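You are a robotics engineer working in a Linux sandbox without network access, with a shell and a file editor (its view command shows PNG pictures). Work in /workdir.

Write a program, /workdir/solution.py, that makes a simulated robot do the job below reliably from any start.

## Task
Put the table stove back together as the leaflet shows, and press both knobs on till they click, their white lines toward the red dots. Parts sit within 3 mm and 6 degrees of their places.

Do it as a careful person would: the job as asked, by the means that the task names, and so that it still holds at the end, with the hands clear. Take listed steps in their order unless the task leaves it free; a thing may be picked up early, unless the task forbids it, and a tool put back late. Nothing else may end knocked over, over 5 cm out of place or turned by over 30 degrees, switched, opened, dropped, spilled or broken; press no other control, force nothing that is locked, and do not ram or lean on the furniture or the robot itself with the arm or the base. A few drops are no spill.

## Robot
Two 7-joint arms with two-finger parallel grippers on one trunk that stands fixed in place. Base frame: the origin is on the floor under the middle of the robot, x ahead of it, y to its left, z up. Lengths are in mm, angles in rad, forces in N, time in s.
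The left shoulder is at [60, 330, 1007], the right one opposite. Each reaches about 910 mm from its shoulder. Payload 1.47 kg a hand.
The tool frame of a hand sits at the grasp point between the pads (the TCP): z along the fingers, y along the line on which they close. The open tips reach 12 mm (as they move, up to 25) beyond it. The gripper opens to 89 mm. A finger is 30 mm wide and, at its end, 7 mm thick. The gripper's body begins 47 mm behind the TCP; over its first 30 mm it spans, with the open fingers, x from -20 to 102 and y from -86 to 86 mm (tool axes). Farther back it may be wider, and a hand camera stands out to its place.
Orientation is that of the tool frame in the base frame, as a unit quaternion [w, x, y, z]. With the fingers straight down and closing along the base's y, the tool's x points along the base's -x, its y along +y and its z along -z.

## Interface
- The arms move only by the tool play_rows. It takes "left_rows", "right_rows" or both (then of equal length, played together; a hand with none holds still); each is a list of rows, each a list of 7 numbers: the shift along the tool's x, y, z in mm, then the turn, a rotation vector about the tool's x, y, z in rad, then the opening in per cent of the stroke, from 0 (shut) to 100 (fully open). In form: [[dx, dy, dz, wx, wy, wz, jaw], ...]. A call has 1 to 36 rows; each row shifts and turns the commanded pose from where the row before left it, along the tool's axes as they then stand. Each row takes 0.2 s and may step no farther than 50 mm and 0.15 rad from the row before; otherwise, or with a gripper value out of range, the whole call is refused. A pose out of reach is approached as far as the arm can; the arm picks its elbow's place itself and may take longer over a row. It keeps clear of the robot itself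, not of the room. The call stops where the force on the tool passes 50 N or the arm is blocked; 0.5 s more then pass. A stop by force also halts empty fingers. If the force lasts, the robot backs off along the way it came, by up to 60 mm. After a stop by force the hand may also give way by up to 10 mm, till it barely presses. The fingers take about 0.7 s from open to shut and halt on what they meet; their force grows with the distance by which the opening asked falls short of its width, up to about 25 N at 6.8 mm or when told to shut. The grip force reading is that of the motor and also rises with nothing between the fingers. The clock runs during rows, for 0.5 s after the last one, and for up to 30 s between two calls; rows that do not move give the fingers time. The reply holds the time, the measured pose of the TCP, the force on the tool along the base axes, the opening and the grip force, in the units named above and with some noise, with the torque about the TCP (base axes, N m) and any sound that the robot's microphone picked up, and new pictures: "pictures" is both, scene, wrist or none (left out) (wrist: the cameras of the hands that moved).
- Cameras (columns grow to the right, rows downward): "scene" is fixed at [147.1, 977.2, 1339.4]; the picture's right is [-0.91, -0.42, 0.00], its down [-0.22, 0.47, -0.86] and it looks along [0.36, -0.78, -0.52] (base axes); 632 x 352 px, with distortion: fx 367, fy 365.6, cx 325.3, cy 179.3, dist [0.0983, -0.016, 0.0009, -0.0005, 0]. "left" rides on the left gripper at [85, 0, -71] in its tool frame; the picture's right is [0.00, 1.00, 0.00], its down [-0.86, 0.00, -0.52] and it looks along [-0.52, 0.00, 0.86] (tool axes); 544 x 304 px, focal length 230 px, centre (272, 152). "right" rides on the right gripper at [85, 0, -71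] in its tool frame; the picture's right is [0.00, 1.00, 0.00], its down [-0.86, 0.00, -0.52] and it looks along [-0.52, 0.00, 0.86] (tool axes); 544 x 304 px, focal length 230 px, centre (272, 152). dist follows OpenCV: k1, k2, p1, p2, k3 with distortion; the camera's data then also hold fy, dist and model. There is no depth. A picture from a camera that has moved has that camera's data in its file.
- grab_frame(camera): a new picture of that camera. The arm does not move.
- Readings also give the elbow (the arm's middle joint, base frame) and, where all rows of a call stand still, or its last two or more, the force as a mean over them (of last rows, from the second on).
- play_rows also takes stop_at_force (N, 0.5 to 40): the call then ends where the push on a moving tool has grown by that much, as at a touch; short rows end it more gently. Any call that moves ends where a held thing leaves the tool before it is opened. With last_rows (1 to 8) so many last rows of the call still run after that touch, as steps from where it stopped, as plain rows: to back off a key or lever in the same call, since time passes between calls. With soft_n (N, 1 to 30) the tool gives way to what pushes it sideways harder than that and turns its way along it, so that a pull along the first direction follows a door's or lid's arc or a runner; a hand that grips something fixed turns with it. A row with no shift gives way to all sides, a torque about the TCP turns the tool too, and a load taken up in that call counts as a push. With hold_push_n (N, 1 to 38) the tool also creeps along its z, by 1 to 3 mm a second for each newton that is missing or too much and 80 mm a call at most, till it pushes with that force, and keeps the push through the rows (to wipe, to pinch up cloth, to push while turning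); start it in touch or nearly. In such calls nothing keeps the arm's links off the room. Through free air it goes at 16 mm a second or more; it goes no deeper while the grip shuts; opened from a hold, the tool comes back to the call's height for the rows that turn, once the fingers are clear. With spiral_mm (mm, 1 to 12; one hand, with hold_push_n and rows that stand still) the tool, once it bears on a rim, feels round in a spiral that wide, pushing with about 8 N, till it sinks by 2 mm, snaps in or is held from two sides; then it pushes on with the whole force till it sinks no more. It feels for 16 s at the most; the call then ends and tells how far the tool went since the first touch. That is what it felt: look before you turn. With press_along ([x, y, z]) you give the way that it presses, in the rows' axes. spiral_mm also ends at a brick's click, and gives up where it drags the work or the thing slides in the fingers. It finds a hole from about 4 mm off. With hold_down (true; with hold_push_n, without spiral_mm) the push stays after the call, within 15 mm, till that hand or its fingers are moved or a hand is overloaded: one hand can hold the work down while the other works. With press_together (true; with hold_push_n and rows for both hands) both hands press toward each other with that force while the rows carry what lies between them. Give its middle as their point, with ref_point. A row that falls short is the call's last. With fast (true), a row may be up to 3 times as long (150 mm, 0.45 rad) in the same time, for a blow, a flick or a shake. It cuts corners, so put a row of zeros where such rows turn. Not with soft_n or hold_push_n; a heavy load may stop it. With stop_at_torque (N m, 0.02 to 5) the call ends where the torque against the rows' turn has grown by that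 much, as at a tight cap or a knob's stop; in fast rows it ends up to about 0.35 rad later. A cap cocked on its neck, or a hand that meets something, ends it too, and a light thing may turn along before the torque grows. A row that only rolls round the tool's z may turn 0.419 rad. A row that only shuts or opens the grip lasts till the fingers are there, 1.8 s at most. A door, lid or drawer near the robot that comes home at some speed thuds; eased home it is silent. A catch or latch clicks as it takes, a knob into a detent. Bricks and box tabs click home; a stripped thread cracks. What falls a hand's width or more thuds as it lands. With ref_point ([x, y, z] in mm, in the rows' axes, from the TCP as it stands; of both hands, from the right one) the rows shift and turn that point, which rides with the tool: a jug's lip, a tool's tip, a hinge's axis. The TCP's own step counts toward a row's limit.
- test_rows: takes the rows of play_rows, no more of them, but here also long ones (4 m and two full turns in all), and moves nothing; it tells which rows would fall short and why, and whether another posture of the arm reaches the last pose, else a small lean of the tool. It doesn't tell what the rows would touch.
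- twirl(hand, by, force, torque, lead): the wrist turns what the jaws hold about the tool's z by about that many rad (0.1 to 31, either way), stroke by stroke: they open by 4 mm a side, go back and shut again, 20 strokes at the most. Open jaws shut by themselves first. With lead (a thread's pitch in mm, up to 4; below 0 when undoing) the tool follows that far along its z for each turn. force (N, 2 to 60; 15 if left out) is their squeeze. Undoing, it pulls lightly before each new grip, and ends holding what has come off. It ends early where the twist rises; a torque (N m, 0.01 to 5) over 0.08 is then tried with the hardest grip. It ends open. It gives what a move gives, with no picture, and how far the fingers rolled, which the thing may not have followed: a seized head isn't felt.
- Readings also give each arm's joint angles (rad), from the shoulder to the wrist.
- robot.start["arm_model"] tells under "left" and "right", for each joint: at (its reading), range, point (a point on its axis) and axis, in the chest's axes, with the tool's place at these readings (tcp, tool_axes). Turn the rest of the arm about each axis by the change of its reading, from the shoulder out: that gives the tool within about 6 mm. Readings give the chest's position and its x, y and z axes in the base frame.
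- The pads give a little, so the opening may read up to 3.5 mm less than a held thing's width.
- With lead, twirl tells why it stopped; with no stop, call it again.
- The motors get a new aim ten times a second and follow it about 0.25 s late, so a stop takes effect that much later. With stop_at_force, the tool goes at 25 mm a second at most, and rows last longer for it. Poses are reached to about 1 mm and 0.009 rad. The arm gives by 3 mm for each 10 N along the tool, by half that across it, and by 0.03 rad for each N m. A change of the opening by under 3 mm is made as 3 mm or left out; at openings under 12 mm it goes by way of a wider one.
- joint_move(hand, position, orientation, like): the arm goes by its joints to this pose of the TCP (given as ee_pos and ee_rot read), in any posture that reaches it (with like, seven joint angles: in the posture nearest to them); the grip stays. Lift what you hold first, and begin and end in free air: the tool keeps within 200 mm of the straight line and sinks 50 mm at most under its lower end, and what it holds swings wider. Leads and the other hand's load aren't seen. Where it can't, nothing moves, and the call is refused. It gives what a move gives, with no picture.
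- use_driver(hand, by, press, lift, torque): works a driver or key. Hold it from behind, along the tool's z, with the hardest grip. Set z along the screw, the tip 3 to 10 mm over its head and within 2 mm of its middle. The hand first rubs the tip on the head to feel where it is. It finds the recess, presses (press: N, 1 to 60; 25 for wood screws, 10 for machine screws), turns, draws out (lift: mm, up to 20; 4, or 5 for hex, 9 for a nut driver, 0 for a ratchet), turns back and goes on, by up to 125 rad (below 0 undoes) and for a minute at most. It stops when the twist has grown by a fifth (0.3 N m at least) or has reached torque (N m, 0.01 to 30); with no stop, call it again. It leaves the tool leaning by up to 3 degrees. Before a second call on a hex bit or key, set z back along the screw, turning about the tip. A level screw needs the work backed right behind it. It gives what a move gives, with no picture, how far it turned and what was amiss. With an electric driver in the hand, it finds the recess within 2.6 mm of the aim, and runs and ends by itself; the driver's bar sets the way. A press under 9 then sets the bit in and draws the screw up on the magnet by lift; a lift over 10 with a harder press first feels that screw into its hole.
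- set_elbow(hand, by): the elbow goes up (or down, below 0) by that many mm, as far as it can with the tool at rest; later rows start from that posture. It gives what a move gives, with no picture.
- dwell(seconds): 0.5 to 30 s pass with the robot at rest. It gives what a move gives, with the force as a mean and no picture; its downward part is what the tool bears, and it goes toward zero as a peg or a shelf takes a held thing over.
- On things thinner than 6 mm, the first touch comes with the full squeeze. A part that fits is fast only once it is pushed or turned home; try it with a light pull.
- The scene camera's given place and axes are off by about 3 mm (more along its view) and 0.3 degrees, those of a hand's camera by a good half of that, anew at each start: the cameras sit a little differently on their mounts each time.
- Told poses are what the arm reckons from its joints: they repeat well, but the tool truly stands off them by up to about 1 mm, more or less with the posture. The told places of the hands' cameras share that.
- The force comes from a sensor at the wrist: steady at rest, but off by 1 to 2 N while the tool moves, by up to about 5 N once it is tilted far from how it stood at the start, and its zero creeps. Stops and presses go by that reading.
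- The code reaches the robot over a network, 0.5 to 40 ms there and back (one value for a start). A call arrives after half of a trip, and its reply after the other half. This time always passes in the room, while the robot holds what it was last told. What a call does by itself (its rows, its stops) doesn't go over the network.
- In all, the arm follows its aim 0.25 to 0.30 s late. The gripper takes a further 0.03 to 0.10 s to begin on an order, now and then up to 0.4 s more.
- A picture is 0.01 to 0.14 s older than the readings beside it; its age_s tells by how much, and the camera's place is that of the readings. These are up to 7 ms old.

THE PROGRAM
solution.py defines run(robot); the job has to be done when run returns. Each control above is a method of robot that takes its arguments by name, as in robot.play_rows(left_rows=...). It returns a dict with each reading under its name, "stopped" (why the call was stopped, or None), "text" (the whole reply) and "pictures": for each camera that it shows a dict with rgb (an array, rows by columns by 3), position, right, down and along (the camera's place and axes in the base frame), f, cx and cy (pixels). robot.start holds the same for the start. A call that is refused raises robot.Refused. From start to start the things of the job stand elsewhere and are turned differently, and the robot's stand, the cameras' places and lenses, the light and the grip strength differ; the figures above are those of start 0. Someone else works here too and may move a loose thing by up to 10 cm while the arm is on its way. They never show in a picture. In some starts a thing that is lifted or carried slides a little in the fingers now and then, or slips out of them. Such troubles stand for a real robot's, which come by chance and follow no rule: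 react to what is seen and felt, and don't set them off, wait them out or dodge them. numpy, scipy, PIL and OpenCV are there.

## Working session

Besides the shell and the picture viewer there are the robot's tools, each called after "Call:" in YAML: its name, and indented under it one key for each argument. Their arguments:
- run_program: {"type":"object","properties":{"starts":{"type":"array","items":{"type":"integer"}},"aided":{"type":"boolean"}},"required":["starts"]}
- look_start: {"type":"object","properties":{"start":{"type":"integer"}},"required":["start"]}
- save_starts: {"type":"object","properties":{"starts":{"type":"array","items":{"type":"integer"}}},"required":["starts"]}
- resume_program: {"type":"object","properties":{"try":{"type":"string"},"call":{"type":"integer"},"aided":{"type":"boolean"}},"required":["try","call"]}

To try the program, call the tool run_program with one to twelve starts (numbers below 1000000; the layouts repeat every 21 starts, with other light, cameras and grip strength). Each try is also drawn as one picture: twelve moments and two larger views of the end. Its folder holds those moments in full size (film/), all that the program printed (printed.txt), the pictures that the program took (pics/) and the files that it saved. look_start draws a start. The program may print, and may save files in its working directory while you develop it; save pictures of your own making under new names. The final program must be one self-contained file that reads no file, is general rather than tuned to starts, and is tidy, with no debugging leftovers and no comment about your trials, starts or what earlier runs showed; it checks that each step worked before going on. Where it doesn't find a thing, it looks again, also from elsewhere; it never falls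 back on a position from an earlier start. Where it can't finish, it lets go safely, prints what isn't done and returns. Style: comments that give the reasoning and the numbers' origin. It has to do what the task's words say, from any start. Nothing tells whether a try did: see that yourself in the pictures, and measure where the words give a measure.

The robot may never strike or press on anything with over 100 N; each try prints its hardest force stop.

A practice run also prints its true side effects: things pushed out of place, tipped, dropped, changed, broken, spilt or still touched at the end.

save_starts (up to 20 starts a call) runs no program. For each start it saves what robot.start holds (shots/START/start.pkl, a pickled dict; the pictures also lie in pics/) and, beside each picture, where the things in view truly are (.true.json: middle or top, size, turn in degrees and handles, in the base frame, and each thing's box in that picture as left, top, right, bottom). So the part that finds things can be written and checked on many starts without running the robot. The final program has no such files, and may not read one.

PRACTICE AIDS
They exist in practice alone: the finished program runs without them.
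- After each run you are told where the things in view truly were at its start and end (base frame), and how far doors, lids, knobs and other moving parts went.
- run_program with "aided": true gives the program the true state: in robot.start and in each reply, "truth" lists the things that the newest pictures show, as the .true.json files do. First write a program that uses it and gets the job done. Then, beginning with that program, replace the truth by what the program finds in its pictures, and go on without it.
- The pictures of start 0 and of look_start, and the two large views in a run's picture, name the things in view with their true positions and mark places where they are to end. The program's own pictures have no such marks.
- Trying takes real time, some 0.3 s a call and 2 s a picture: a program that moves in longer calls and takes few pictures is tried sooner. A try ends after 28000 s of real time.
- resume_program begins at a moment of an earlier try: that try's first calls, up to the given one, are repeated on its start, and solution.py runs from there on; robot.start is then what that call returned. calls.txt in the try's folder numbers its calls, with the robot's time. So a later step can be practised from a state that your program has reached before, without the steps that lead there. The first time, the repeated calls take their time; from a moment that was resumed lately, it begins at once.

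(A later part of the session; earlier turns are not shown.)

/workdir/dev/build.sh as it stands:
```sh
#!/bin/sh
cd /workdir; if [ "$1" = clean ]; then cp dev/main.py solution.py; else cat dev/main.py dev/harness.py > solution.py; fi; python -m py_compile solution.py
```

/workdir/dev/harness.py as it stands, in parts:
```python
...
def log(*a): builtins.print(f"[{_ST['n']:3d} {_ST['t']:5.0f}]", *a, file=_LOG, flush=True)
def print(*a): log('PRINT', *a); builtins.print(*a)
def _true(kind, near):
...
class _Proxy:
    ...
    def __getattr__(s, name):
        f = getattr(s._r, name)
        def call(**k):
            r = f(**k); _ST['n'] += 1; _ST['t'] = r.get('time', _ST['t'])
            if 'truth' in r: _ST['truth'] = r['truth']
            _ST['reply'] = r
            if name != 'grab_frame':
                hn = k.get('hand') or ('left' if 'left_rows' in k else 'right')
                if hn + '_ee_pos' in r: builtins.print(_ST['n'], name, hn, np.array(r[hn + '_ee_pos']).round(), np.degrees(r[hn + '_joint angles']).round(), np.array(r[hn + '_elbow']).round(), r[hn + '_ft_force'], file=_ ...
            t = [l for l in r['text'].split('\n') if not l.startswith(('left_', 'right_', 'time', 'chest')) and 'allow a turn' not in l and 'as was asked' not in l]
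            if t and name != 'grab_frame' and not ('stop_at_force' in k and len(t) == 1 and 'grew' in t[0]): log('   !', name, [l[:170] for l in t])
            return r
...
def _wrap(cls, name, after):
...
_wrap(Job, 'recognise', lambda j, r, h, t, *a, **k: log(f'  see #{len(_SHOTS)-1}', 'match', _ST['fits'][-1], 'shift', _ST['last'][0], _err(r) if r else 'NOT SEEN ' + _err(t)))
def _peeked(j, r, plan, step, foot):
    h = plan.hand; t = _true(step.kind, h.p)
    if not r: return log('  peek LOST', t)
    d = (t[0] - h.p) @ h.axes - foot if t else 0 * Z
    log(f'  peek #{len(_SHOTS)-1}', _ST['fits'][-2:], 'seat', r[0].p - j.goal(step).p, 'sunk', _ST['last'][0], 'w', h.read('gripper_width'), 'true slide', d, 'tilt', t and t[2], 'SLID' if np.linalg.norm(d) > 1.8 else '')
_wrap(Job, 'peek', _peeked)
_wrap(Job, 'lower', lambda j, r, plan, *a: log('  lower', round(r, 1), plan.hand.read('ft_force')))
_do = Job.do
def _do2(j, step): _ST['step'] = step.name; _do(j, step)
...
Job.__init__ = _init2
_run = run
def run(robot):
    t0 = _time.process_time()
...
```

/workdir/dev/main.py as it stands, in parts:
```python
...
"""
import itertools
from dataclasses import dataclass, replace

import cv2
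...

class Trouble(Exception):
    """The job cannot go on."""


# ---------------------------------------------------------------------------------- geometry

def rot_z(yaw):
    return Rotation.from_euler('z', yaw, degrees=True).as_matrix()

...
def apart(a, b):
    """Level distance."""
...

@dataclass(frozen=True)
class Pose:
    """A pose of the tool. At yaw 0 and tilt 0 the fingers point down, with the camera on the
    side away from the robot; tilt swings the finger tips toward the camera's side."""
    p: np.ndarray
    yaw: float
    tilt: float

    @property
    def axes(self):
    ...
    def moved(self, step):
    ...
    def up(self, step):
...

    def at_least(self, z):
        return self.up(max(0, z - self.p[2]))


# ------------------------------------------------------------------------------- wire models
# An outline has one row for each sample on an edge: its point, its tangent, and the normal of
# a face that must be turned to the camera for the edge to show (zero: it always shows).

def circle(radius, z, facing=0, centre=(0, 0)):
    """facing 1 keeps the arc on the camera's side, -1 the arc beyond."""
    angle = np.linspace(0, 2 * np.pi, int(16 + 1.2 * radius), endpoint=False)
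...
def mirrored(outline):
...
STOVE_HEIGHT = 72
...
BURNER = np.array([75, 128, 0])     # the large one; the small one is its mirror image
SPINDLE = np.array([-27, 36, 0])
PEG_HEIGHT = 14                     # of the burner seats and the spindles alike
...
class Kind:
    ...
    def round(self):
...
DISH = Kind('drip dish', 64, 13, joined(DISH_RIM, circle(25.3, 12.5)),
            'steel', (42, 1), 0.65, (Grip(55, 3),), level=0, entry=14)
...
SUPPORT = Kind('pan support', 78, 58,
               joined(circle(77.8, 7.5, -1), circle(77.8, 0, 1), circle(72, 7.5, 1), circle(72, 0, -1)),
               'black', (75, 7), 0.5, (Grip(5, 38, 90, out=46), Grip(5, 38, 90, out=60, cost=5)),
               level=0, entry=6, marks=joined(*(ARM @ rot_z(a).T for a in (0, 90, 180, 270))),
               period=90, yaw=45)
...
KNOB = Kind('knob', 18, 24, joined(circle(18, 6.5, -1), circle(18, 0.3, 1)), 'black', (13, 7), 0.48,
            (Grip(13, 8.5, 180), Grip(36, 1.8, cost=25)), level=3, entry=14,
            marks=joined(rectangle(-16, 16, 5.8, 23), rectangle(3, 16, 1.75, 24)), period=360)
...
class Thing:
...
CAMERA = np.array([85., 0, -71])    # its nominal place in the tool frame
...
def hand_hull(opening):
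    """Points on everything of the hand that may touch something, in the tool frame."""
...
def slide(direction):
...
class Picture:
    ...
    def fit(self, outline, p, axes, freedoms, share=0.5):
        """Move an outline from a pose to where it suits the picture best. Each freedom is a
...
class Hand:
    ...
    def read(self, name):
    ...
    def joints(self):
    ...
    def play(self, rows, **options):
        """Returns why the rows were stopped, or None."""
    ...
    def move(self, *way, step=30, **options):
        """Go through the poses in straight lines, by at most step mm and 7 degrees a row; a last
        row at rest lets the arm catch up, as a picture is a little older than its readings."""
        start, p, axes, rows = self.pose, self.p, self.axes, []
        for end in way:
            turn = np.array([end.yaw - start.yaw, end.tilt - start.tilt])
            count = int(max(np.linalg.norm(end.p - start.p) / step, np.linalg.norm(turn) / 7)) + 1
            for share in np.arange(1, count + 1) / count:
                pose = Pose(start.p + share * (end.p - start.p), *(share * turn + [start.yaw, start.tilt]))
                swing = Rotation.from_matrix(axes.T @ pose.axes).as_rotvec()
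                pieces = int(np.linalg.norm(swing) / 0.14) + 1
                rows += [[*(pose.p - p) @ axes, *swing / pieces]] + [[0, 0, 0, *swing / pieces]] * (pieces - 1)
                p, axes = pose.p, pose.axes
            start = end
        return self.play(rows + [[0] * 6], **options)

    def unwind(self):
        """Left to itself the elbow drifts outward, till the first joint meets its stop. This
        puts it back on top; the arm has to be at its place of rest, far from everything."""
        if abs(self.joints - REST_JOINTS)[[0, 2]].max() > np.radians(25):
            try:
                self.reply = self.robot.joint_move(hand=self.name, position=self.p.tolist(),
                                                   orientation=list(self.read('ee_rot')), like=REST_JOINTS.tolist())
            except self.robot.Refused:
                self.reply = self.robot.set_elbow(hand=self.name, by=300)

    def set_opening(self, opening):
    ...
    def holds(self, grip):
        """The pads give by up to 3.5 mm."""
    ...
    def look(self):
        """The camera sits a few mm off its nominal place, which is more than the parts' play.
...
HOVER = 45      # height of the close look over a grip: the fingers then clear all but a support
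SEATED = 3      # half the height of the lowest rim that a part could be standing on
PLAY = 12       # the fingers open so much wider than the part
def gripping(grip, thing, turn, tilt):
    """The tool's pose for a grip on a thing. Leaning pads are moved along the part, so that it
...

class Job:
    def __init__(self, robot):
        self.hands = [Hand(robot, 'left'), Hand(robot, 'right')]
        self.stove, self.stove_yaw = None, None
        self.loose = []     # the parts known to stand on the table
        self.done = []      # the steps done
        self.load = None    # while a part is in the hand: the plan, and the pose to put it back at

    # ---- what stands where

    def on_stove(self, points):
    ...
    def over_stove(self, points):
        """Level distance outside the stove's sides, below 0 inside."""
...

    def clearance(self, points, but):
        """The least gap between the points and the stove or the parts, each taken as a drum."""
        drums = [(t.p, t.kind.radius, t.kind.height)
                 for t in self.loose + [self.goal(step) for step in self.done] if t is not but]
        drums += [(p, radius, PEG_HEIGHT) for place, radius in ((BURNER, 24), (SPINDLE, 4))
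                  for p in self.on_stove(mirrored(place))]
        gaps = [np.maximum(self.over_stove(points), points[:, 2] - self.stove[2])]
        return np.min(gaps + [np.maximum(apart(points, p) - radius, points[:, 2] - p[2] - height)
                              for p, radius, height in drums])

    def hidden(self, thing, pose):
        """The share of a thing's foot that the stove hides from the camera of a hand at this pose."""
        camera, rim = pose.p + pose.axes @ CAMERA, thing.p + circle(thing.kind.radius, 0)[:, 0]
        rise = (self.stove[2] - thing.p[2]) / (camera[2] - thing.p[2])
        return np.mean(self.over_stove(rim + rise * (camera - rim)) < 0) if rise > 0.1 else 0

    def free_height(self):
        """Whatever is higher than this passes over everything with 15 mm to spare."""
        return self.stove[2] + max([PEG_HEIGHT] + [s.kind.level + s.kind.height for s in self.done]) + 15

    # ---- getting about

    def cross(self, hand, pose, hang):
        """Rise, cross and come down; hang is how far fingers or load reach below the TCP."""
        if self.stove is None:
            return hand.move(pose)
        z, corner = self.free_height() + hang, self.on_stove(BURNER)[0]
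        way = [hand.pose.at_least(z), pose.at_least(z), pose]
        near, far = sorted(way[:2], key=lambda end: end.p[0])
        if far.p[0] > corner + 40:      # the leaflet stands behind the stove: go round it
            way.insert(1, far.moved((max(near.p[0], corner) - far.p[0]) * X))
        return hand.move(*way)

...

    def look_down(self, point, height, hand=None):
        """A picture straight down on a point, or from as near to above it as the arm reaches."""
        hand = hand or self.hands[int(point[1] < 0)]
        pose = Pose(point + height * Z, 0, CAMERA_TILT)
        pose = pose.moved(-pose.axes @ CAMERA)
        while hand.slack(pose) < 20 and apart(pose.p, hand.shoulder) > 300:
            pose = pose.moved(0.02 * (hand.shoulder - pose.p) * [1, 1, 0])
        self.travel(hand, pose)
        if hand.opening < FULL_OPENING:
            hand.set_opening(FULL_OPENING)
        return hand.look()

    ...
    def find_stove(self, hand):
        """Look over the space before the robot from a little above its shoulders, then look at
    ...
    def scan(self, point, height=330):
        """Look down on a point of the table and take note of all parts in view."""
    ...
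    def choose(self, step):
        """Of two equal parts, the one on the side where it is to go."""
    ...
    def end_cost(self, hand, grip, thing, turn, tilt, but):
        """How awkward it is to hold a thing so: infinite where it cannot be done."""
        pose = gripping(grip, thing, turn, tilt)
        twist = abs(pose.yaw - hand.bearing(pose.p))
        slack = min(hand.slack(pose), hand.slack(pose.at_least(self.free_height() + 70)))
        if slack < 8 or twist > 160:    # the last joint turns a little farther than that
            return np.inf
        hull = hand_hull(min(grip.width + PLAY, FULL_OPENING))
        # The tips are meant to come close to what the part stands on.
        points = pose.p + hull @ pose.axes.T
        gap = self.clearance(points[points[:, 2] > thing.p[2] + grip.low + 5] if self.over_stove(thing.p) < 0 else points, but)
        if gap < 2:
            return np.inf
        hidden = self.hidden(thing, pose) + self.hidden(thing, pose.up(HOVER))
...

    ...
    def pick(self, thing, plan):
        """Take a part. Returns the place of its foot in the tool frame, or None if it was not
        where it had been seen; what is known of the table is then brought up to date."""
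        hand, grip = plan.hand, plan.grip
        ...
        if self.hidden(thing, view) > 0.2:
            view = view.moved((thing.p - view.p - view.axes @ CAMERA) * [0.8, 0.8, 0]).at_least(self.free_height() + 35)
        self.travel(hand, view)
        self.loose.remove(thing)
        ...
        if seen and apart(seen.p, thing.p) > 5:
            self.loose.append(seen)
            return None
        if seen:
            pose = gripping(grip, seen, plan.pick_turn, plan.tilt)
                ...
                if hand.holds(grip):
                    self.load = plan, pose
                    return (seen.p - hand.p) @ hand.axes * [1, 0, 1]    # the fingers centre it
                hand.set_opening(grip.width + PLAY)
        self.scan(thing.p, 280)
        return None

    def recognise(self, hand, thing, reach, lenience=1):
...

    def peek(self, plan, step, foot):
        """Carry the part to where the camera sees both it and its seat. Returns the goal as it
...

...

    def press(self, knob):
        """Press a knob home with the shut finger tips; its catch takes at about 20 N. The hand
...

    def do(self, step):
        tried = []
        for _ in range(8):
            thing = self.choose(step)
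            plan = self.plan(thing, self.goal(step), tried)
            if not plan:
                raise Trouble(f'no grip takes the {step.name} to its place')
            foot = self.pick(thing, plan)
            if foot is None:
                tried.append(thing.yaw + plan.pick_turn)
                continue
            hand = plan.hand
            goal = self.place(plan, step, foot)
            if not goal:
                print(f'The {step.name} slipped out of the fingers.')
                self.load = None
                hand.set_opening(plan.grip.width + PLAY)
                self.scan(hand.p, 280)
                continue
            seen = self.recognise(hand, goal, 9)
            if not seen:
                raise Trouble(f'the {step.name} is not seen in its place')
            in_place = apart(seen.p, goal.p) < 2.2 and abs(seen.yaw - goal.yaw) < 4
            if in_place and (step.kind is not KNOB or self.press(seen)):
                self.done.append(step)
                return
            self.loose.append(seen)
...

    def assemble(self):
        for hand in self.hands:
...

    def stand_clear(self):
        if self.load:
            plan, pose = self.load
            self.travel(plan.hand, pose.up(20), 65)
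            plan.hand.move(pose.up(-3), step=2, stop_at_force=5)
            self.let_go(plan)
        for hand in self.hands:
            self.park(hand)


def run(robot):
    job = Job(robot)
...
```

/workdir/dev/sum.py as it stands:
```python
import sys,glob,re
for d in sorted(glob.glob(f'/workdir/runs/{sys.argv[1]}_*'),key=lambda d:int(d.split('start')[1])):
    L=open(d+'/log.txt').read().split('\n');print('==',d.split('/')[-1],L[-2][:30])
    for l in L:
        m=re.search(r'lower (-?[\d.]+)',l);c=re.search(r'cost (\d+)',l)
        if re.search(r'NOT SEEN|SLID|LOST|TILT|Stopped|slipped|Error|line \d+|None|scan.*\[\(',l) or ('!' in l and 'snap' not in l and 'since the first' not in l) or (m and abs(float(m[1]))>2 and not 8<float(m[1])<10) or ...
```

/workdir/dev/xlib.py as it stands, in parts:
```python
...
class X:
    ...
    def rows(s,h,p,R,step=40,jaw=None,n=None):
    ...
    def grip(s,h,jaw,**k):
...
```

```bash
cd /workdir; python - <<'E'
s=open('dev/main.py').read()
def rep(a,b,n=1):
    global s
    assert s.count(a)>=1, a
    if n==1: assert s.count(a)==1, (s.count(a), a)
    s=s.replace(a,b)

rep("""    def at_least(self, z):
        return self.up(max(0, z - self.p[2]))
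""","""    def at_least(self, z):
        return self.up(max(0, z - self.p[2]))

    def toward(self, end, step, turn):
        \"\"\"The poses on the straight way to another, at most so many mm and degrees apart.\"\"\"
        shift, swing = end.p - self.p, np.array([end.yaw - self.yaw, end.tilt - self.tilt])
        count = int(max(np.linalg.norm(shift) / step, np.linalg.norm(swing) / turn)) + 1
        return [Pose(self.p + share * shift, *(share * swing + [self.yaw, self.tilt]))
                for share in np.arange(1, count + 1) / count]
""")
a=s.index("        start, p, axes, rows = self.pose"); b=s.index("        return self.play(rows + [[0] * 6], **options)")
s=s[:a]+"""        p, axes, rows = self.p, self.axes, []
        for start, end in zip((self.pose, *way), way):
            for pose in start.toward(end, step, 7):
                swing = Rotation.from_matrix(axes.T @ pose.axes).as_rotvec()
                pieces = int(np.linalg.norm(swing) / 0.14) + 1
                rows += [[*(pose.p - p) @ axes, *swing / pieces]] + [[0, 0, 0, *swing / pieces]] * (pieces - 1)
                p, axes = pose.p, pose.axes
"""+s[b:]
rep("""    def unwind(self):""","""    def is_at(self, pose):
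        return np.linalg.norm(self.p - pose.p) < 4

    def unwind(self):""")

a=s.index("    def clearance(self"); b=s.index("    def hidden(self")
s=s[:a]+'''    def drums(self, but=None):
        """The parts and the stove's pegs, each as the foot, radius and height of a drum."""
        parts = [t for t in self.loose + [self.goal(step) for step in self.done] if t is not but]
        pegs = [(p, radius, PEG_HEIGHT) for place, radius in ((BURNER, 24), (SPINDLE, 4))
                for p in self.on_stove(mirrored(place))]
        return pegs + [(t.p, t.kind.radius, t.kind.height) for t in parts]

    def clearance(self, points, but):
        """The least gap between the points and the stove or the parts."""
        gaps = [np.maximum(self.over_stove(points), points[:, 2] - self.stove[2])]
        return np.min(gaps + [np.maximum(apart(points, p) - radius, points[:, 2] - p[2] - height)
                              for p, radius, height in self.drums(but)])

    def ground(self, points, margin):
        """How high things reach within a margin round each point. The table counts as covered
        with small parts, since somebody may have moved one."""
        table = self.stove[2] - STOVE_HEIGHT + KNOB.height
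        heights = [np.where(self.over_stove(points) < margin, self.stove[2], table)]
        return np.max(heights + [np.where(apart(points, p) < radius + margin, p[2] + height, table)
                                 for p, radius, height in self.drums()], axis=0)

'''+s[b:]

a=s.index("    def cross(self"); b=s.index("    def look_down(self")
s=s[:a]+'''    def route(self, start, end):
        """The leaflet stands behind the stove, so a way to or from back there goes round it."""
        near, far = sorted((start, end), key=lambda pose: pose.p[0])
        corner = max(near.p[0], self.on_stove(BURNER)[0])
        return [start, far.moved((corner - far.p[0]) * X), end] if far.p[0] > corner + 40 else [start, end]

    def cross(self, hand, pose):
        """Rise over everything, cross and come down."""
        if self.stove is None:
            return hand.move(pose)
        z = self.free_height()
        return hand.move(*self.route(hand.pose.at_least(z), pose.at_least(z)), pose)

    def park(self, hand):
        self.cross(hand, hand.rest)
        hand.unwind()

    def travel(self, hand, pose):
        """Bring an empty hand to a pose, with the other out of the way. An arm that falls short,
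        or whose upper arm has rolled over by a quarter turn, sets out afresh from its rest."""
        for other in self.hands:
            if other is not hand and not other.is_at(other.rest):
                self.park(other)
        self.cross(hand, pose)
        if not hand.is_at(pose) or abs(hand.joints[2]) > np.pi / 2:
            self.park(hand)
            self.cross(hand, pose)
        return hand.is_at(pose)

    def skimming(self, pose):
        """A pose of the loaded hand, brought to the height at which all clears by 12 mm."""
        points = pose.p + hand_hull(self.load.plan.grip.width) @ pose.axes.T
        foot = pose.p + pose.axes @ self.load.foot
        return pose.up(12 + max((self.ground(points, 15) - points[:, 2]).max(),
                                self.ground(foot, self.load.origin.kind.radius + 15) - foot[2]))

    def carry(self, pose):
        """Take the load to a pose. It goes low and at 100 mm/s, so that a part that slips out
        is neither thrown nor falls far. Raises Setback if it does not get there."""
        hand = self.load.plan.hand
        corners = self.route(hand.pose, replace(pose, p=np.r_[pose.p[:2], hand.p[2]]))
        way = [self.skimming(pose) for pose in
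               corners[:1] + [p for a, b in zip(corners, corners[1:]) for p in a.toward(b, 18, 7)]]
        heights = maximum_filter([pose.p[2] for pose in way], 3)    # so the steps between clear, too
        heights[-1] = max(heights[-1], pose.p[2])
        hand.move(*(pose.at_least(z) for pose, z in zip(way, heights)), pose, step=20)
        if not hand.holds(self.load.plan.grip) or not hand.is_at(pose):
            raise Setback('it did not get over its place')

'''+s[b:]
rep("""        \"\"\"Whatever is higher than this passes over everything with 15 mm to spare.\"\"\"
        return self.stove[2] + max([PEG_HEIGHT] + [s.kind.level + s.kind.height for s in self.done]) + 15
""","""        \"\"\"With the TCP this high, the finger tips pass over everything with 20 mm to spare.\"\"\"
        return max(p[2] + height for p, _, height in self.drums()) + 50
""")
rep("self.free_height() + 70","self.free_height() + 35")
rep(".at_least(self.free_height() + 35)\n        self.travel",".at_least(self.free_height())\n        self.travel")
rep('''class Trouble(Exception):
    """The job cannot go on."""
''','''class Trouble(Exception):
    """The job cannot go on."""


class Setback(Exception):
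    """This attempt with a part has failed; another may succeed."""
''')
rep('''class Job:
''','''@dataclass
class Load:
    plan: Plan
    origin: Thing       # as it stood when it was taken
    foot: np.ndarray    # in the tool frame


class Job:
''')
rep("        self.load = None    # while a part is in the hand: the plan, and the pose to put it back at\n","        self.load = None\n")
rep("""        \"\"\"Take a part. Returns the place of its foot in the tool frame, or None if it was not
        where it had been seen; what is known of the table is then brought up to date.\"\"\"""",
"""        \"\"\"Take a part. Returns whether that worked; where it was not as it had been seen, what
        is known of the table is brought up to date.\"\"\"""")
rep("""            self.loose.append(seen)
            return None
""","""            self.loose.append(seen)
            return False
""")
rep("""                    self.load = plan, pose
                    return (seen.p - hand.p) @ hand.axes * [1, 0, 1]    # the fingers centre it
""","""                    self.load = Load(plan, seen, (seen.p - hand.p) @ hand.axes * [1, 0, 1])    # they centre it
                    return True
""")
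rep("""        self.scan(thing.p, 280)
        return None
""","""        self.scan(thing.p, 280)
        return False
""")
a=s.index("    def peek(self"); b=s.index("    def press(self")
s=s[:a]+'''    def peek(self, step):
        """Carry the part to where the camera sees both it and its seat. Returns the goal as it
        is seen from there, and takes note if the part has slid down in the fingers."""
        load, kind, goal = self.load, step.kind, self.goal(step)
        plan, hand = load.plan, load.plan.hand
        pose = gripping(plan.grip, goal, plan.put_turn, plan.tilt)
        if kind is not SUPPORT:     # which can be seen through
            # Put the seat in the middle of the strip of picture that the load leaves free.
            angle, distance = np.radians(6 if kind is DISH else 16), 190 if kind is DISH else 140
            sight = CAMERA + distance * np.array([-np.sin(angle), 0, np.cos(angle)])
            pose = replace(pose, p=goal.p + (kind.entry - kind.level) * Z - pose.axes @ sight)
        for higher in (0, 20):
            self.carry(pose.at_least(self.skimming(pose).p[2]).up(higher))
            picture = hand.look()
            seat = np.array([*goal.p[:2], self.stove[2]])
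            shift, match = picture.fit(step.seat, seat, rot_z(self.stove_yaw), [(slide(X), 6, 1), (slide(Y), 6, 1)])
            if match > 0.55:
                (sunk,), match = picture.fit(kind.outline, hand.p + hand.axes @ load.foot,
                                             rot_z(hand.pose.yaw - plan.put_turn), [(slide(-Z), 12, 0.5)], 0.3)
                if sunk > 1 and match > 0.5 * kind.least:
                    load.foot = load.foot - sunk * hand.axes[2]
                return replace(goal, p=goal.p + [*shift, 0])
        raise Setback('its seat was not seen')

    def lower(self, goal, turn, rim):
        """Lower the load till it bears, from a little over a rim that is so much higher than the
        goal. Returns how far its foot then is above the goal."""
        plan = self.load.plan
        pose = Pose(goal.p, goal.yaw + turn, plan.tilt)
        pose = pose.moved(-pose.axes @ self.load.foot)
        self.carry(pose.up(rim + 8))
        plan.hand.move(pose.up(rim + 6), pose.up(-4), step=2, stop_at_force=5)
        if not plan.hand.holds(plan.grip):
            raise Setback('it slipped out')
        return plan.hand.p[2] - pose.p[2]

    def let_go(self):
        plan, self.load = self.load.plan, None
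        plan.hand.set_opening(plan.grip.width + PLAY)
        plan.hand.move(plan.hand.pose.up(HOVER), step=15)

    def place(self, step):
        """Bring the load to its seat and let go. Returns its goal."""
        plan, hand = self.load.plan, self.load.plan.hand
        for _ in range(2):
            goal = self.peek(step)
            height = self.lower(goal, plan.put_turn, step.kind.entry - step.kind.level)
            if height > SEATED:
                before = hand.p[2]
                hand.play([[0] * 6] * 2, hold_push_n=8, spiral_mm=4, press_along=(-hand.axes[2]).tolist())
                height += hand.p[2] - before
            if height <= SEATED:
                self.let_go()
                return goal
        raise Setback('it did not go into its seat')

    def unload(self):
        """Put the load back where it was taken; if it has slipped out, find it again."""
        plan, origin = self.load.plan, self.load.origin
        if plan.hand.holds(plan.grip):
            with suppress(Setback):
                self.lower(origin, plan.pick_turn, 0)
        if plan.hand.holds(plan.grip):
            self.let_go()
            self.loose.append(origin)
            self.find_stove(plan.hand)
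        else:
            print(f'A {origin.kind.name} slipped out of the fingers.')
            where = plan.hand.p + plan.hand.axes @ self.load.foot
            self.load = None
            self.recover(origin.kind, where)

    def recover(self, kind, where):
        self.scan(where, 280)

'''+s[b:]
a=s.index("    def do(self"); b=s.index("    def assemble(self")
s=s[:a]+'''    def do(self, step):
        tried = []
        for _ in range(8):
            thing = self.choose(step)
            plan = self.plan(thing, self.goal(step), tried)
            if not plan:
                raise Trouble(f'no grip takes the {step.name} to its place')
            if not self.pick(thing, plan):
                tried.append(thing.yaw + plan.pick_turn)
                continue
            try:
                goal = self.place(step)
            except Setback:
                self.unload()
                continue
            seen = self.recognise(plan.hand, goal, 9)
            if not seen:
                raise Trouble(f'the {step.name} is not seen in its place')
            in_place = apart(seen.p, goal.p) < 2.2 and abs(seen.yaw - goal.yaw) < 4
            if in_place and (step.kind is not KNOB or self.press(seen)):
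                self.done.append(step)
                return
            self.loose.append(seen)
        raise Trouble(f'the {step.name} could not be put in place')

'''+s[b:]
a=s.index("    def stand_clear(self"); b=s.index("def run(robot)")
s=s[:a]+'''    def stand_clear(self):
        if self.load:
            with suppress(Setback):
                self.lower(self.load.origin, self.load.plan.pick_turn, 0)
            self.let_go()
        for hand in self.hands:
            self.park(hand)


'''+s[b:]
rep("import itertools\n","import itertools\nfrom contextlib import suppress\n")
open('dev/main.py','w').write(s)

h=open('dev/harness.py').read()
a=h.index("def _peeked"); b=h.index("_wrap(Job, 'peek'")
h=h[:a]+'''def _peeked(j, r, step):
    h = j.load.plan.hand; t = _true(step.kind, h.p); foot = j.load.foot
    d = (t[0] - h.p) @ h.axes - foot if t else 0 * Z
    log(f'  peek #{len(_SHOTS)-1}', _ST['fits'][-2:], 'seat', r.p - j.goal(step).p, 'sunk', _ST['last'][0], 'w', h.read('gripper_width'), 'left slide', d, 'tilt', t and t[2], 'SLID' if np.linalg.norm(d) > 3 or _ST['last'][0][0] > 2.5 else '')
_si = Setback.__init__
Setback.__init__ = lambda s, m: (log('SETBACK', m), _si(s, m))[1]
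'''+h[b:]
h=h.replace("lambda j, r, plan, *a: log('  lower', round(r, 1), plan.hand.read('ft_force'))","lambda j, r, *a: log('  lower', round(r, 1), j.load.plan.hand.read('ft_force'))")
h=h.replace("        def call(**k):\n","""        def call(**k):
            if name == 'play_rows' and _ST.pop('drop', None):
                key = [x for x in k if x.endswith('_rows')][0]; rows = k[key]; n = _RNG.integers(1, max(2, len(rows) - 1))
                w = min(100, (_ST['job'].load.plan.grip.width + 10) / 0.89)
                f(**{key: rows[:n] + [[*x[:6], w] for x in rows[n:n + 2]]}); _ST['n'] += 2
                r = f(**{key: [[0] * 6 + [w]] * 4}); r = f(**{key: [[0] * 7]}, pictures='both'); log('DROP at row', n, 'of', len(rows), np.array(r[key[:-4] + 'ee_pos']))
                k = {key: [[0] * 7]}; _ST['truth'] = r.get('truth', []); r['stopped'] = 'drop'; return r
""")
h=h.replace("_run = run\n","""_RNG = np.random.default_rng(); DROP = 0
_carry = Job.carry
def _carry2(j, pose):
    if sys._getframe(1).f_code.co_name in DROP_IN and _RNG.random() < DROP: _ST['drop'] = True
    _carry(j, pose)
Job.carry = _carry2; DROP_IN = ('peek',)
_run = run
""")
open('dev/harness.py','w').write(h)
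open('dev/dropstats.py','w').write('''
DROP = 0.72
def _recover(j, kind, where):
    nm = 'stove knob' if kind.name == 'knob' else kind.name
    T = [t for t in _ST['truth'] if t['name'] == nm and all(s.kind is not kind or apart(j.goal(s).p, np.array(t['centre'])) > 5 for s in j.done)]
    T = sorted(T, key=lambda t: apart(np.array(t['centre']), where))
    t = T[0] if T else None
    log('LANDED', kind.name, 'from', (where - j.stove).round(), 'at', t and (np.array(t['centre']) - [0, 0, kind.height / 2] - j.stove).round(), 'tilt', t and t['tilt'], 'went', t and apart(np.array(t['centre']), where).round())
    if not t or t['tilt'] > 3 or apart(np.array(t['centre']), where) > 150:
        if t: j.loose.append(Thing(replace(kind, name='junk'), np.array(t['centre']) - [0, 0, kind.height / 2], 0))
        raise Trouble('tilted')
    j.loose.append(Thing(kind, np.array(t['centre']) - [0, 0, kind.height / 2], t['yaw'] + (90 if kind is KNOB else 45)))
Job.recover = _recover
def _do3(j, step):
    try: _do2(j, step)
    except Trouble as e: log('TROUBLE', e); j.done.append(step)
Job.do = _do3
Job.choose = lambda j, step: max([t for t in j.loose if t.kind is step.kind] or (_ for _ in ()).throw(Trouble('none')), key=lambda t: t.p[1] * step.side)
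''')
E
sed -i 's/SLID|LOST|TILT/SLID|SETBACK|LANDED|TROUBLE|TILT/' dev/sum.py; dev/build.sh; cat dev/dropstats.py >> solution.py
```

```text
(no output)
```

Call:
run_program:
  starts: [26,28,30,31]
  aided: true

```text
start 26: the program ran to its end; ended at 547 s after 277 calls; force stops 0; side effects: none; picture: runs/021_start26/film.png
truly, at the start (base frame, mm): drip dish middle [496.0, 361.0, 746.0], turned -90.0 degrees; large burner cup middle [463.0, 141.0, 752.0], turned -100.0 degrees; large burner ring middle [464.0, 50.0, 748.0], turned -100.0 degrees; large burner cap middle [472.0, -213.0, 748.0], turned 22.0 degrees; pan support middle [751.0, 327.0, 769.0], turned 16.0 degrees; drip dish middle [509.0, -535.0, 746.0], turned -8.0 degrees; small burner cup middle [459.0, -104.0, 752.0], turned -82.0 degrees; small burner ring middle [529.0, -332.0, 748.0], turned -71.0 degrees; small burner cap middle [423.0, -40.0, 748.0], turned 80.0 degrees; pan support middle [704.0, -460.0, 769.0], turned 69.0 degrees; stove knob middle [446.0, 252.0, 752.0], turned 106.0 degrees; stove knob middle [452.0, -287.0, 752.0], turned -180.0 degrees; table stove middle [651.0, -50.0, 783.0], turned -90.0 degrees
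truly, at the end (base frame, mm): drip dish middle [598.0, 115.0, 826.0], turned -92.0 degrees; large burner cup middle [545.0, 128.0, 832.0], turned -113.0 degrees; large burner ring middle [601.0, 113.0, 842.0], turned -115.0 degrees; large burner cap middle [626.0, 77.0, 839.0], turned 6.0 degrees; pan support middle [720.0, 218.0, 809.0], turned 47.0 degrees; drip dish middle [567.0, -350.0, 758.0], turned 23.0 degrees; small burner cup middle [618.0, -189.0, 824.0], turned -90.0 degrees; small burner ring middle [529.0, -332.0, 748.0], turned -71.0 degrees; small burner cap middle [479.0, -119.0, 748.0], turned -14.0 degrees; pan support middle [678.0, -332.0, 811.0], turned 77.0 degrees; stove knob middle [237.0, 26.0, 58.0], turned -95.0 degrees; stove knob middle [560.0, -86.0, 826.0], turned -90.0 degrees
A drip dish slipped out of the fingers.
A drip dish slipped out of the fingers.
A drip dish slipped out of the fingers.
A drip dish slipped out of the fingers.
A large burner cup slipped out of the fingers.
A small burner cup slipped out of the fingers.
A small burner cup slipped out of the fingers.
A small burner cup slipped out of the fingers.
A small burner cup slipped out of the fingers.
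A small burner cup slipped out of the fingers.
A small burner cup slipped out of the fingers.
A small burner cup slipped out of the fingers.
A small burner cup slipped out of the fingers.
A large burner ring slipped out of the fingers.
A large burner cap slipped out of the fingers.
A large burner cap slipped out of the fingers.
A large burner cap slipped out of the fingers.
A large burner cap slipped out of the fingers.
A large burner cap slipped out of the fingers.
A small burner cap slipped out of the fingers.
A pan support slipped out of the fingers.
A pan support slipped out of the fingers.
A pan support slipped out of the fingers.
A pan support slipped out of the fingers.
A knob slipped out of the fingers.
A knob slipped out of the fingers.
A knob slipped out of the fingers.
The stove is together, and both knobs have clicked.

start 28: the program ran to its end; ended at 494 s after 231 calls; force stops 0; side effects: none; picture: runs/021_start28/film.png
truly, at the start (base frame, mm): drip dish middle [508.0, 383.0, 746.0], turned -16.0 degrees; large burner cup middle [512.0, 169.0, 752.0], turned 1.0 degrees; large burner ring middle [506.0, 92.0, 748.0], turned -87.0 degrees; large burner cap middle [517.0, -116.0, 748.0], turned -87.0 degrees; pan support middle [734.0, 396.0, 769.0], turned 158.0 degrees; drip dish middle [616.0, -369.0, 746.0], turned -170.0 degrees; small burner cup middle [488.0, -50.0, 752.0], turned 108.0 degrees; small burner ring middle [521.0, -207.0, 748.0], turned -88.0 degrees; small burner cap middle [482.0, 12.0, 748.0], turned -97.0 degrees; pan support middle [820.0, -369.0, 769.0], turned -119.0 degrees; stove knob middle [485.0, 246.0, 752.0], turned 133.0 degrees; stove knob middle [492.0, -294.0, 752.0], turned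 2.0 degrees; table stove middle [701.0, 0.0, 783.0], turned -90.0 degrees
truly, at the end (base frame, mm): drip dish middle [712.0, 128.0, 818.0], turned -31.0 degrees; large burner cup middle [626.0, 153.0, 824.0], turned -20.0 degrees; large burner ring middle [673.0, 139.0, 835.0], turned -70.0 degrees; large burner cap middle [675.0, 138.0, 844.0], turned -18.0 degrees; pan support middle [729.0, 283.0, 811.0], turned 134.0 degrees; drip dish middle [644.0, -160.0, 826.0], turned -153.0 degrees; small burner cup middle [616.0, -77.0, 829.0], turned -53.0 degrees; small burner ring middle [515.0, -188.0, 748.0], turned -43.0 degrees; small burner cap middle [631.0, -118.0, 828.0], turned -166.0 degrees; pan support middle [746.0, -292.0, 808.0], turned -116.0 degrees; stove knob middle [485.0, 246.0, 752.0], turned 133.0 degrees; stove knob middle [492.0, -294.0, 752.0], turned 2.0 degrees
A drip dish slipped out of the fingers.
A drip dish slipped out of the fingers.
A large burner cup slipped out of the fingers.
A large burner cup slipped out of the fingers.
A large burner cup slipped out of the fingers.
A large burner cup slipped out of the fingers.
A small burner cup slipped out of the fingers.
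A small burner cup slipped out of the fingers.
A small burner cup slipped out of the fingers.
A small burner cup slipped out of the fingers.
A large burner ring slipped out of the fingers.
A small burner ring slipped out of the fingers.
A small burner ring slipped out of the fingers.
A large burner cap slipped out of the fingers.
A small burner cap slipped out of the fingers.
A pan support slipped out of the fingers.
A pan support slipped out of the fingers.
A pan support slipped out of the fingers.
A pan support slipped out of the fingers.
A pan support slipped out of the fingers.
The stove is together, and both knobs have clicked.

start 30: the program ran to its end; ended at 461 s after 203 calls; force stops 0; side effects: none; picture: runs/021_start30/film.png
truly, at the start (base frame, mm): drip dish middle [460.0, 424.0, 746.0], turned -82.0 degrees; large burner cup middle [594.0, 399.0, 752.0], turned 143.0 degrees; large burner ring middle [441.0, 84.0, 748.0], turned -78.0 degrees; large burner cap middle [444.0, -217.0, 748.0], turned -107.0 degrees; pan support middle [808.0, 295.0, 769.0], turned -91.0 degrees; drip dish middle [507.0, -531.0, 746.0], turned -10.0 degrees; small burner cup middle [416.0, -94.0, 752.0], turned -94.0 degrees; small burner ring middle [561.0, -354.0, 748.0], turned 89.0 degrees; small burner cap middle [435.0, 9.0, 748.0], turned -90.0 degrees; pan support middle [748.0, -469.0, 769.0], turned -40.0 degrees; stove knob middle [499.0, 285.0, 752.0], turned -136.0 degrees; stove knob middle [466.0, -307.0, 752.0], turned -77.0 degrees; table stove middle [651.0, -50.0, 783.0], turned -90.0 degrees
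truly, at the end (base frame, mm): drip dish middle [586.0, 126.0, 823.0], turned -133.0 degrees; large burner cup middle [662.0, 77.0, 826.0], turned 108.0 degrees; large burner ring middle [563.0, 92.0, 833.0], turned -64.0 degrees; large burner cap middle [618.0, 89.0, 833.0], turned -67.0 degrees; pan support middle [671.0, 103.0, 854.0], turned -91.0 degrees; drip dish middle [581.0, -210.0, 823.0], turned 28.0 degrees; small burner cup middle [658.0, -180.0, 837.0], turned -112.0 degrees; small burner ring middle [595.0, -243.0, 832.0], turned 162.0 degrees; small burner cap middle [571.0, -165.0, 830.0], turned -87.0 degrees; pan support middle [673.0, -171.0, 851.0], turned 2.0 degrees; stove knob middle [560.0, -14.0, 826.0], turned -92.0 degrees; stove knob middle [402.0, 25.0, 752.0], turned 165.0 degrees
A drip dish slipped out of the fingers.
A drip dish slipped out of the fingers.
A small burner cup slipped out of the fingers.
A large burner ring slipped out of the fingers.
A small burner ring slipped out of the fingers.
A large burner cap slipped out of the fingers.
A small burner cap slipped out of the fingers.
A pan support slipped out of the fingers.
A pan support slipped out of the fingers.
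A pan support slipped out of the fingers.
A pan support slipped out of the fingers.
A pan support slipped out of the fingers.
A knob slipped out of the fingers.
The stove is together, and both knobs have clicked.

start 31: the program ran to its end; ended at 364 s after 179 calls; force stops 0; side effects: none; picture: runs/021_start31/film.png
truly, at the start (base frame, mm): drip dish middle [540.0, 313.0, 746.0], turned -51.0 degrees; large burner cup middle [465.0, 91.0, 752.0], turned -92.0 degrees; large burner ring middle [467.0, -47.0, 748.0], turned -87.0 degrees; large burner cap middle [456.0, -291.0, 748.0], turned -87.0 degrees; pan support middle [771.0, 286.0, 769.0], turned 68.0 degrees; drip dish middle [510.0, -642.0, 746.0], turned -69.0 degrees; small burner cup middle [440.0, -199.0, 752.0], turned 24.0 degrees; small burner ring middle [445.0, -370.0, 748.0], turned -99.0 degrees; small burner cap middle [444.0, -119.0, 748.0], turned 114.0 degrees; pan support middle [720.0, -586.0, 769.0], turned -7.0 degrees; stove knob middle [681.0, 126.0, 752.0], turned 168.0 degrees; stove knob middle [544.0, -444.0, 752.0], turned -82.0 degrees; table stove middle [651.0, -150.0, 783.0], turned -90.0 degrees
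truly, at the end (base frame, mm): drip dish middle [661.0, -23.0, 818.0], turned -77.0 degrees; large burner cup middle [456.0, 45.0, 752.0], turned -71.0 degrees; large burner ring middle [454.0, -44.0, 748.0], turned -67.0 degrees; large burner cap middle [621.0, -46.0, 824.0], turned -138.0 degrees; pan support middle [689.0, 135.0, 810.0], turned 31.0 degrees; drip dish middle [663.0, -278.0, 818.0], turned -45.0 degrees; small burner cup middle [662.0, -278.0, 826.0], turned 9.0 degrees; small burner ring middle [578.0, -295.0, 820.0], turned -103.0 degrees; small burner cap middle [667.0, -279.0, 839.0], turned 83.0 degrees; pan support middle [668.0, -281.0, 849.0], turned 90.0 degrees; stove knob middle [681.0, 126.0, 752.0], turned 168.0 degrees; stove knob middle [-44.0, -201.0, 58.0], turned -84.0 degrees
A drip dish slipped out of the fingers.
A large burner cup slipped out of the fingers.
A large burner cup slipped out of the fingers.
A large burner ring slipped out of the fingers.
A small burner ring slipped out of the fingers.
A small burner ring slipped out of the fingers.
A small burner ring slipped out of the fingers.
A large burner cap slipped out of the fingers.
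A large burner cap slipped out of the fingers.
A pan support slipped out of the fingers.
A pan support slipped out of the fingers.
A knob slipped out of the fingers.
The stove is together, and both knobs have clicked.
```

```bash
cd /workdir; grep -h LANDED runs/021_*/log.txt | cut -c20- | sed 's/ burner//; s/  */ /g; s/\[ /[/g; s/\. / /g; s/\.\]/]/g' | sort | cut -c1-90
```

```text
drip dish from [-104 338 -36] at [-120 365 -73] tilt 0 went 32.0
drip dish from [-11 -231 12] at [-19 -301 -61] tilt 12 went 71.0
drip dish from [-23 255 13] at [-36 308 -73] tilt 0 went 55.0
drip dish from [-24 275 11] at [-36 306 -73] tilt 0 went 33.0
drip dish from [-49 -370 -37] at [-55 -405 -71] tilt 0 went 35.0
drip dish from [10 -152 75] at [8 -160 7] tilt 8 went 8.0
drip dish from [12 -145 107] at [12 -149 8] tilt 8 went 4.0
drip dish from [17 161 107] at [15 168 8] tilt 8 went 7.0
drip dish from [18 161 106] at [16 164 7] tilt 8 went 4.0
knob from [-14 94 70] at [-151 62 -73] tilt 0 went 140.0
knob from [-71 -70 12] at [95 276 -71] tilt 0 went 384.0
knob from [-76 37 28] at [-350 76 -767] tilt 0 went 276.0
knob from [-84 -87 12] at [-185 74 -72] tilt 123 went 191.0
knob from [-91 -130 12] at [-99 -171 -73] tilt 0 went 42.0
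large cap from [-19 62 32] at [-52 30 -1] tilt 0 went 46.0
large cap from [-24 18 25] at [-40 -8 1] tilt 0 went 30.0
large cap from [-28 42 26] at [-45 18 -1] tilt 0 went 29.0
large cap from [-53 -0 26] at [-54 -4 -1] tilt 0 went 4.0
large cap from [-85 -101 12] at [-161 -201 -73] tilt 0 went 125.0
large cap from [26 142 82] at [37 138 23] tilt 7 went 12.0
large cap from [32 140 68] at [29 137 13] tilt 18 went 4.0
large cap from [34 151 67] at [40 127 18] tilt 158 went 24.0
large cap from [35 106 88] at [35 104 5] tilt 6 went 1.0
large cup from [-4 163 32] at [-39 167 7] tilt 8 went 35.0
large cup from [-57 186 12] at [-130 195 -71] tilt 180 went 73.0
large cup from [-77 160 12] at [-110 167 -73] tilt 0 went 34.0
large cup from [-93 164 11] at [-108 157 -73] tilt 0 went 16.0
large cup from [-95 217 12] at [-122 244 -71] tilt 0 went 38.0
large cup from [29 140 41] at [3 148 4] tilt 25 went 28.0
large cup from [9 145 24] at [-14 148 -1] tilt 0 went 24.0
large ring from [-67 104 12] at [-132 106 -71] tilt 180 went 65.0
large ring from [19 150 38] at [-24 143 13] tilt 19 went 44.0
large ring from [25 142 76] at [35 139 14] tilt 7 went 10.0
large ring from [29 155 75] at [14 163 21] tilt 69 went 17.0
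pan support from [100 260 42] at [103 285 -30] tilt 37 went 26.0
pan support from [105 -264 40] at [108 -292 -34] tilt 35 went 28.0
pan support from [112 -362 -36] at [120 -407 -72] tilt 0 went 46.0
pan support from [114 -302 22] at [118 -328 -73] tilt 0 went 26.0
pan support from [114 258 48] at [133 268 -33] tilt 37 went 22.0
pan support from [115 377 -36] at [139 380 -73] tilt 0 went 24.0
pan support from [125 -331 12] at [122 -347 -73] tilt 0 went 15.0
pan support from [133 343 -3] at [131 356 -73] tilt 0 went 13.0
pan support from [133 350 -37] at [166 347 -72] tilt 0 went 33.0
pan support from [171 344 -36] at [217 349 -72] tilt 0 went 46.0
pan support from [75 -128 56] at [82 -131 9] tilt 6 went 7.0
pan support from [75 -128 77] at [86 -122 10] tilt 7 went 12.0
pan support from [76 128 58] at [84 152 13] tilt 7 went 25.0
pan support from [91 251 57] at [91 283 -31] tilt 39 went 32.0
pan support from [93 -241 57] at [91 -282 -31] tilt 39 went 41.0
pan support from [97 341 -4] at [93 357 -73] tilt 0 went 17.0
small cap from [-127 -18 -10] at [-108 -69 -73] tilt 180 went 54.0
small cap from [17 -135 55] at [-7 -118 7] tilt 8 went 30.0
small cap from [19 -126 49] at [-11 -114 12] tilt 45 went 32.0
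small cup from [-126 -63 4] at [-130 -64 -73] tilt 0 went 4.0
small cup from [-2 -118 32] at [-31 -78 4] tilt 50 went 50.0
small cup from [-53 -69 32] at [-68 -61 -1] tilt 0 went 17.0
small cup from [-68 -95 32] at [-119 -8 -73] tilt 0 went 101.0
small cup from [1 -124 26] at [-30 -108 -1] tilt 0 went 35.0
small cup from [30 -140 40] at [30 -140 -1] tilt 0 went 0.0
small cup from [30 -140 41] at [23 -135 -1] tilt 0 went 8.0
small cup from [30 -140 41] at [25 -135 -1] tilt 0 went 7.0
small cup from [30 -140 42] at [31 -139 -1] tilt 0 went 1.0
small cup from [31 -139 40] at [30 -139 -1] tilt 0 went 1.0
small cup from [31 -140 40] at [23 -136 -1] tilt 0 went 9.0
small cup from [31 -140 41] at [24 -135 -1] tilt 0 went 8.0
small cup from [36 -139 42] at [71 -129 13] tilt 33 went 36.0
small ring from [-116 -206 -0] at [-116 -210 -73] tilt 0 went 4.0
small ring from [-18 -153 24] at [-41 -167 1] tilt 0 went 27.0
small ring from [-65 -185 32] at [-123 -188 -73] tilt 180 went 59.0
small ring from [0 -143 26] at [-27 -159 1] tilt 0 went 31.0
small ring from [16 -135 38] at [-6 -145 2] tilt 6 went 24.0
small ring from [23 -155 49] at [10 -192 11] tilt 37 went 39.0
```

```bash
cd /workdir; python - <<'E'
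s=open('dev/main.py').read()
a="""                    return True
"""
b="""                    hand.move(self.skimming(pose), step=10)
                    return True
"""
assert s.count(a+"                hand.set_opening(grip")==1
s=s.replace(a+"                hand.set_opening(grip",b+"                hand.set_opening(grip")
a="""        hand = self.load.plan.hand
        corners ="""
b="""        hand = self.load.plan.hand
        if not hand.holds(self.load.plan.grip):
            raise Setback('it slipped out')
        corners ="""
assert s.count(a)==1
s=s.replace(a,b)
open('dev/main.py','w').write(s)
h=open('dev/harness.py').read()
h=h.replace("_run = run\n","""_rec = Job.recover
def _rec2(j, kind, where):
    r = j.hands[0].robot.play_rows(left_rows=[[0] * 6 + [j.hands[0].opening / 0.89]], pictures='both')
    nm = 'stove knob' if kind.name == 'knob' else kind.name
    T = [t for t in _ST['truth'] if t['name'] == nm and all(s.kind is not kind or apart(j.goal(s).p, np.array(t['centre'])) > 5 for s in j.done)]
    t = min(T, key=lambda t: apart(np.array(t['centre']), where), default=None)
    log('LANDED', kind.name, 'from', (where - j.stove).round(), 'at', t and (np.array(t['centre']) - [0, 0, kind.height / 2] - j.stove).round(), 'tilt', t and t['tilt'])
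    _rec(j, kind, where)
Job.recover = _rec2
_run = run
""")
open('dev/harness.py','w').write(h)
E
dev/build.sh
```

```text
(no output)
```

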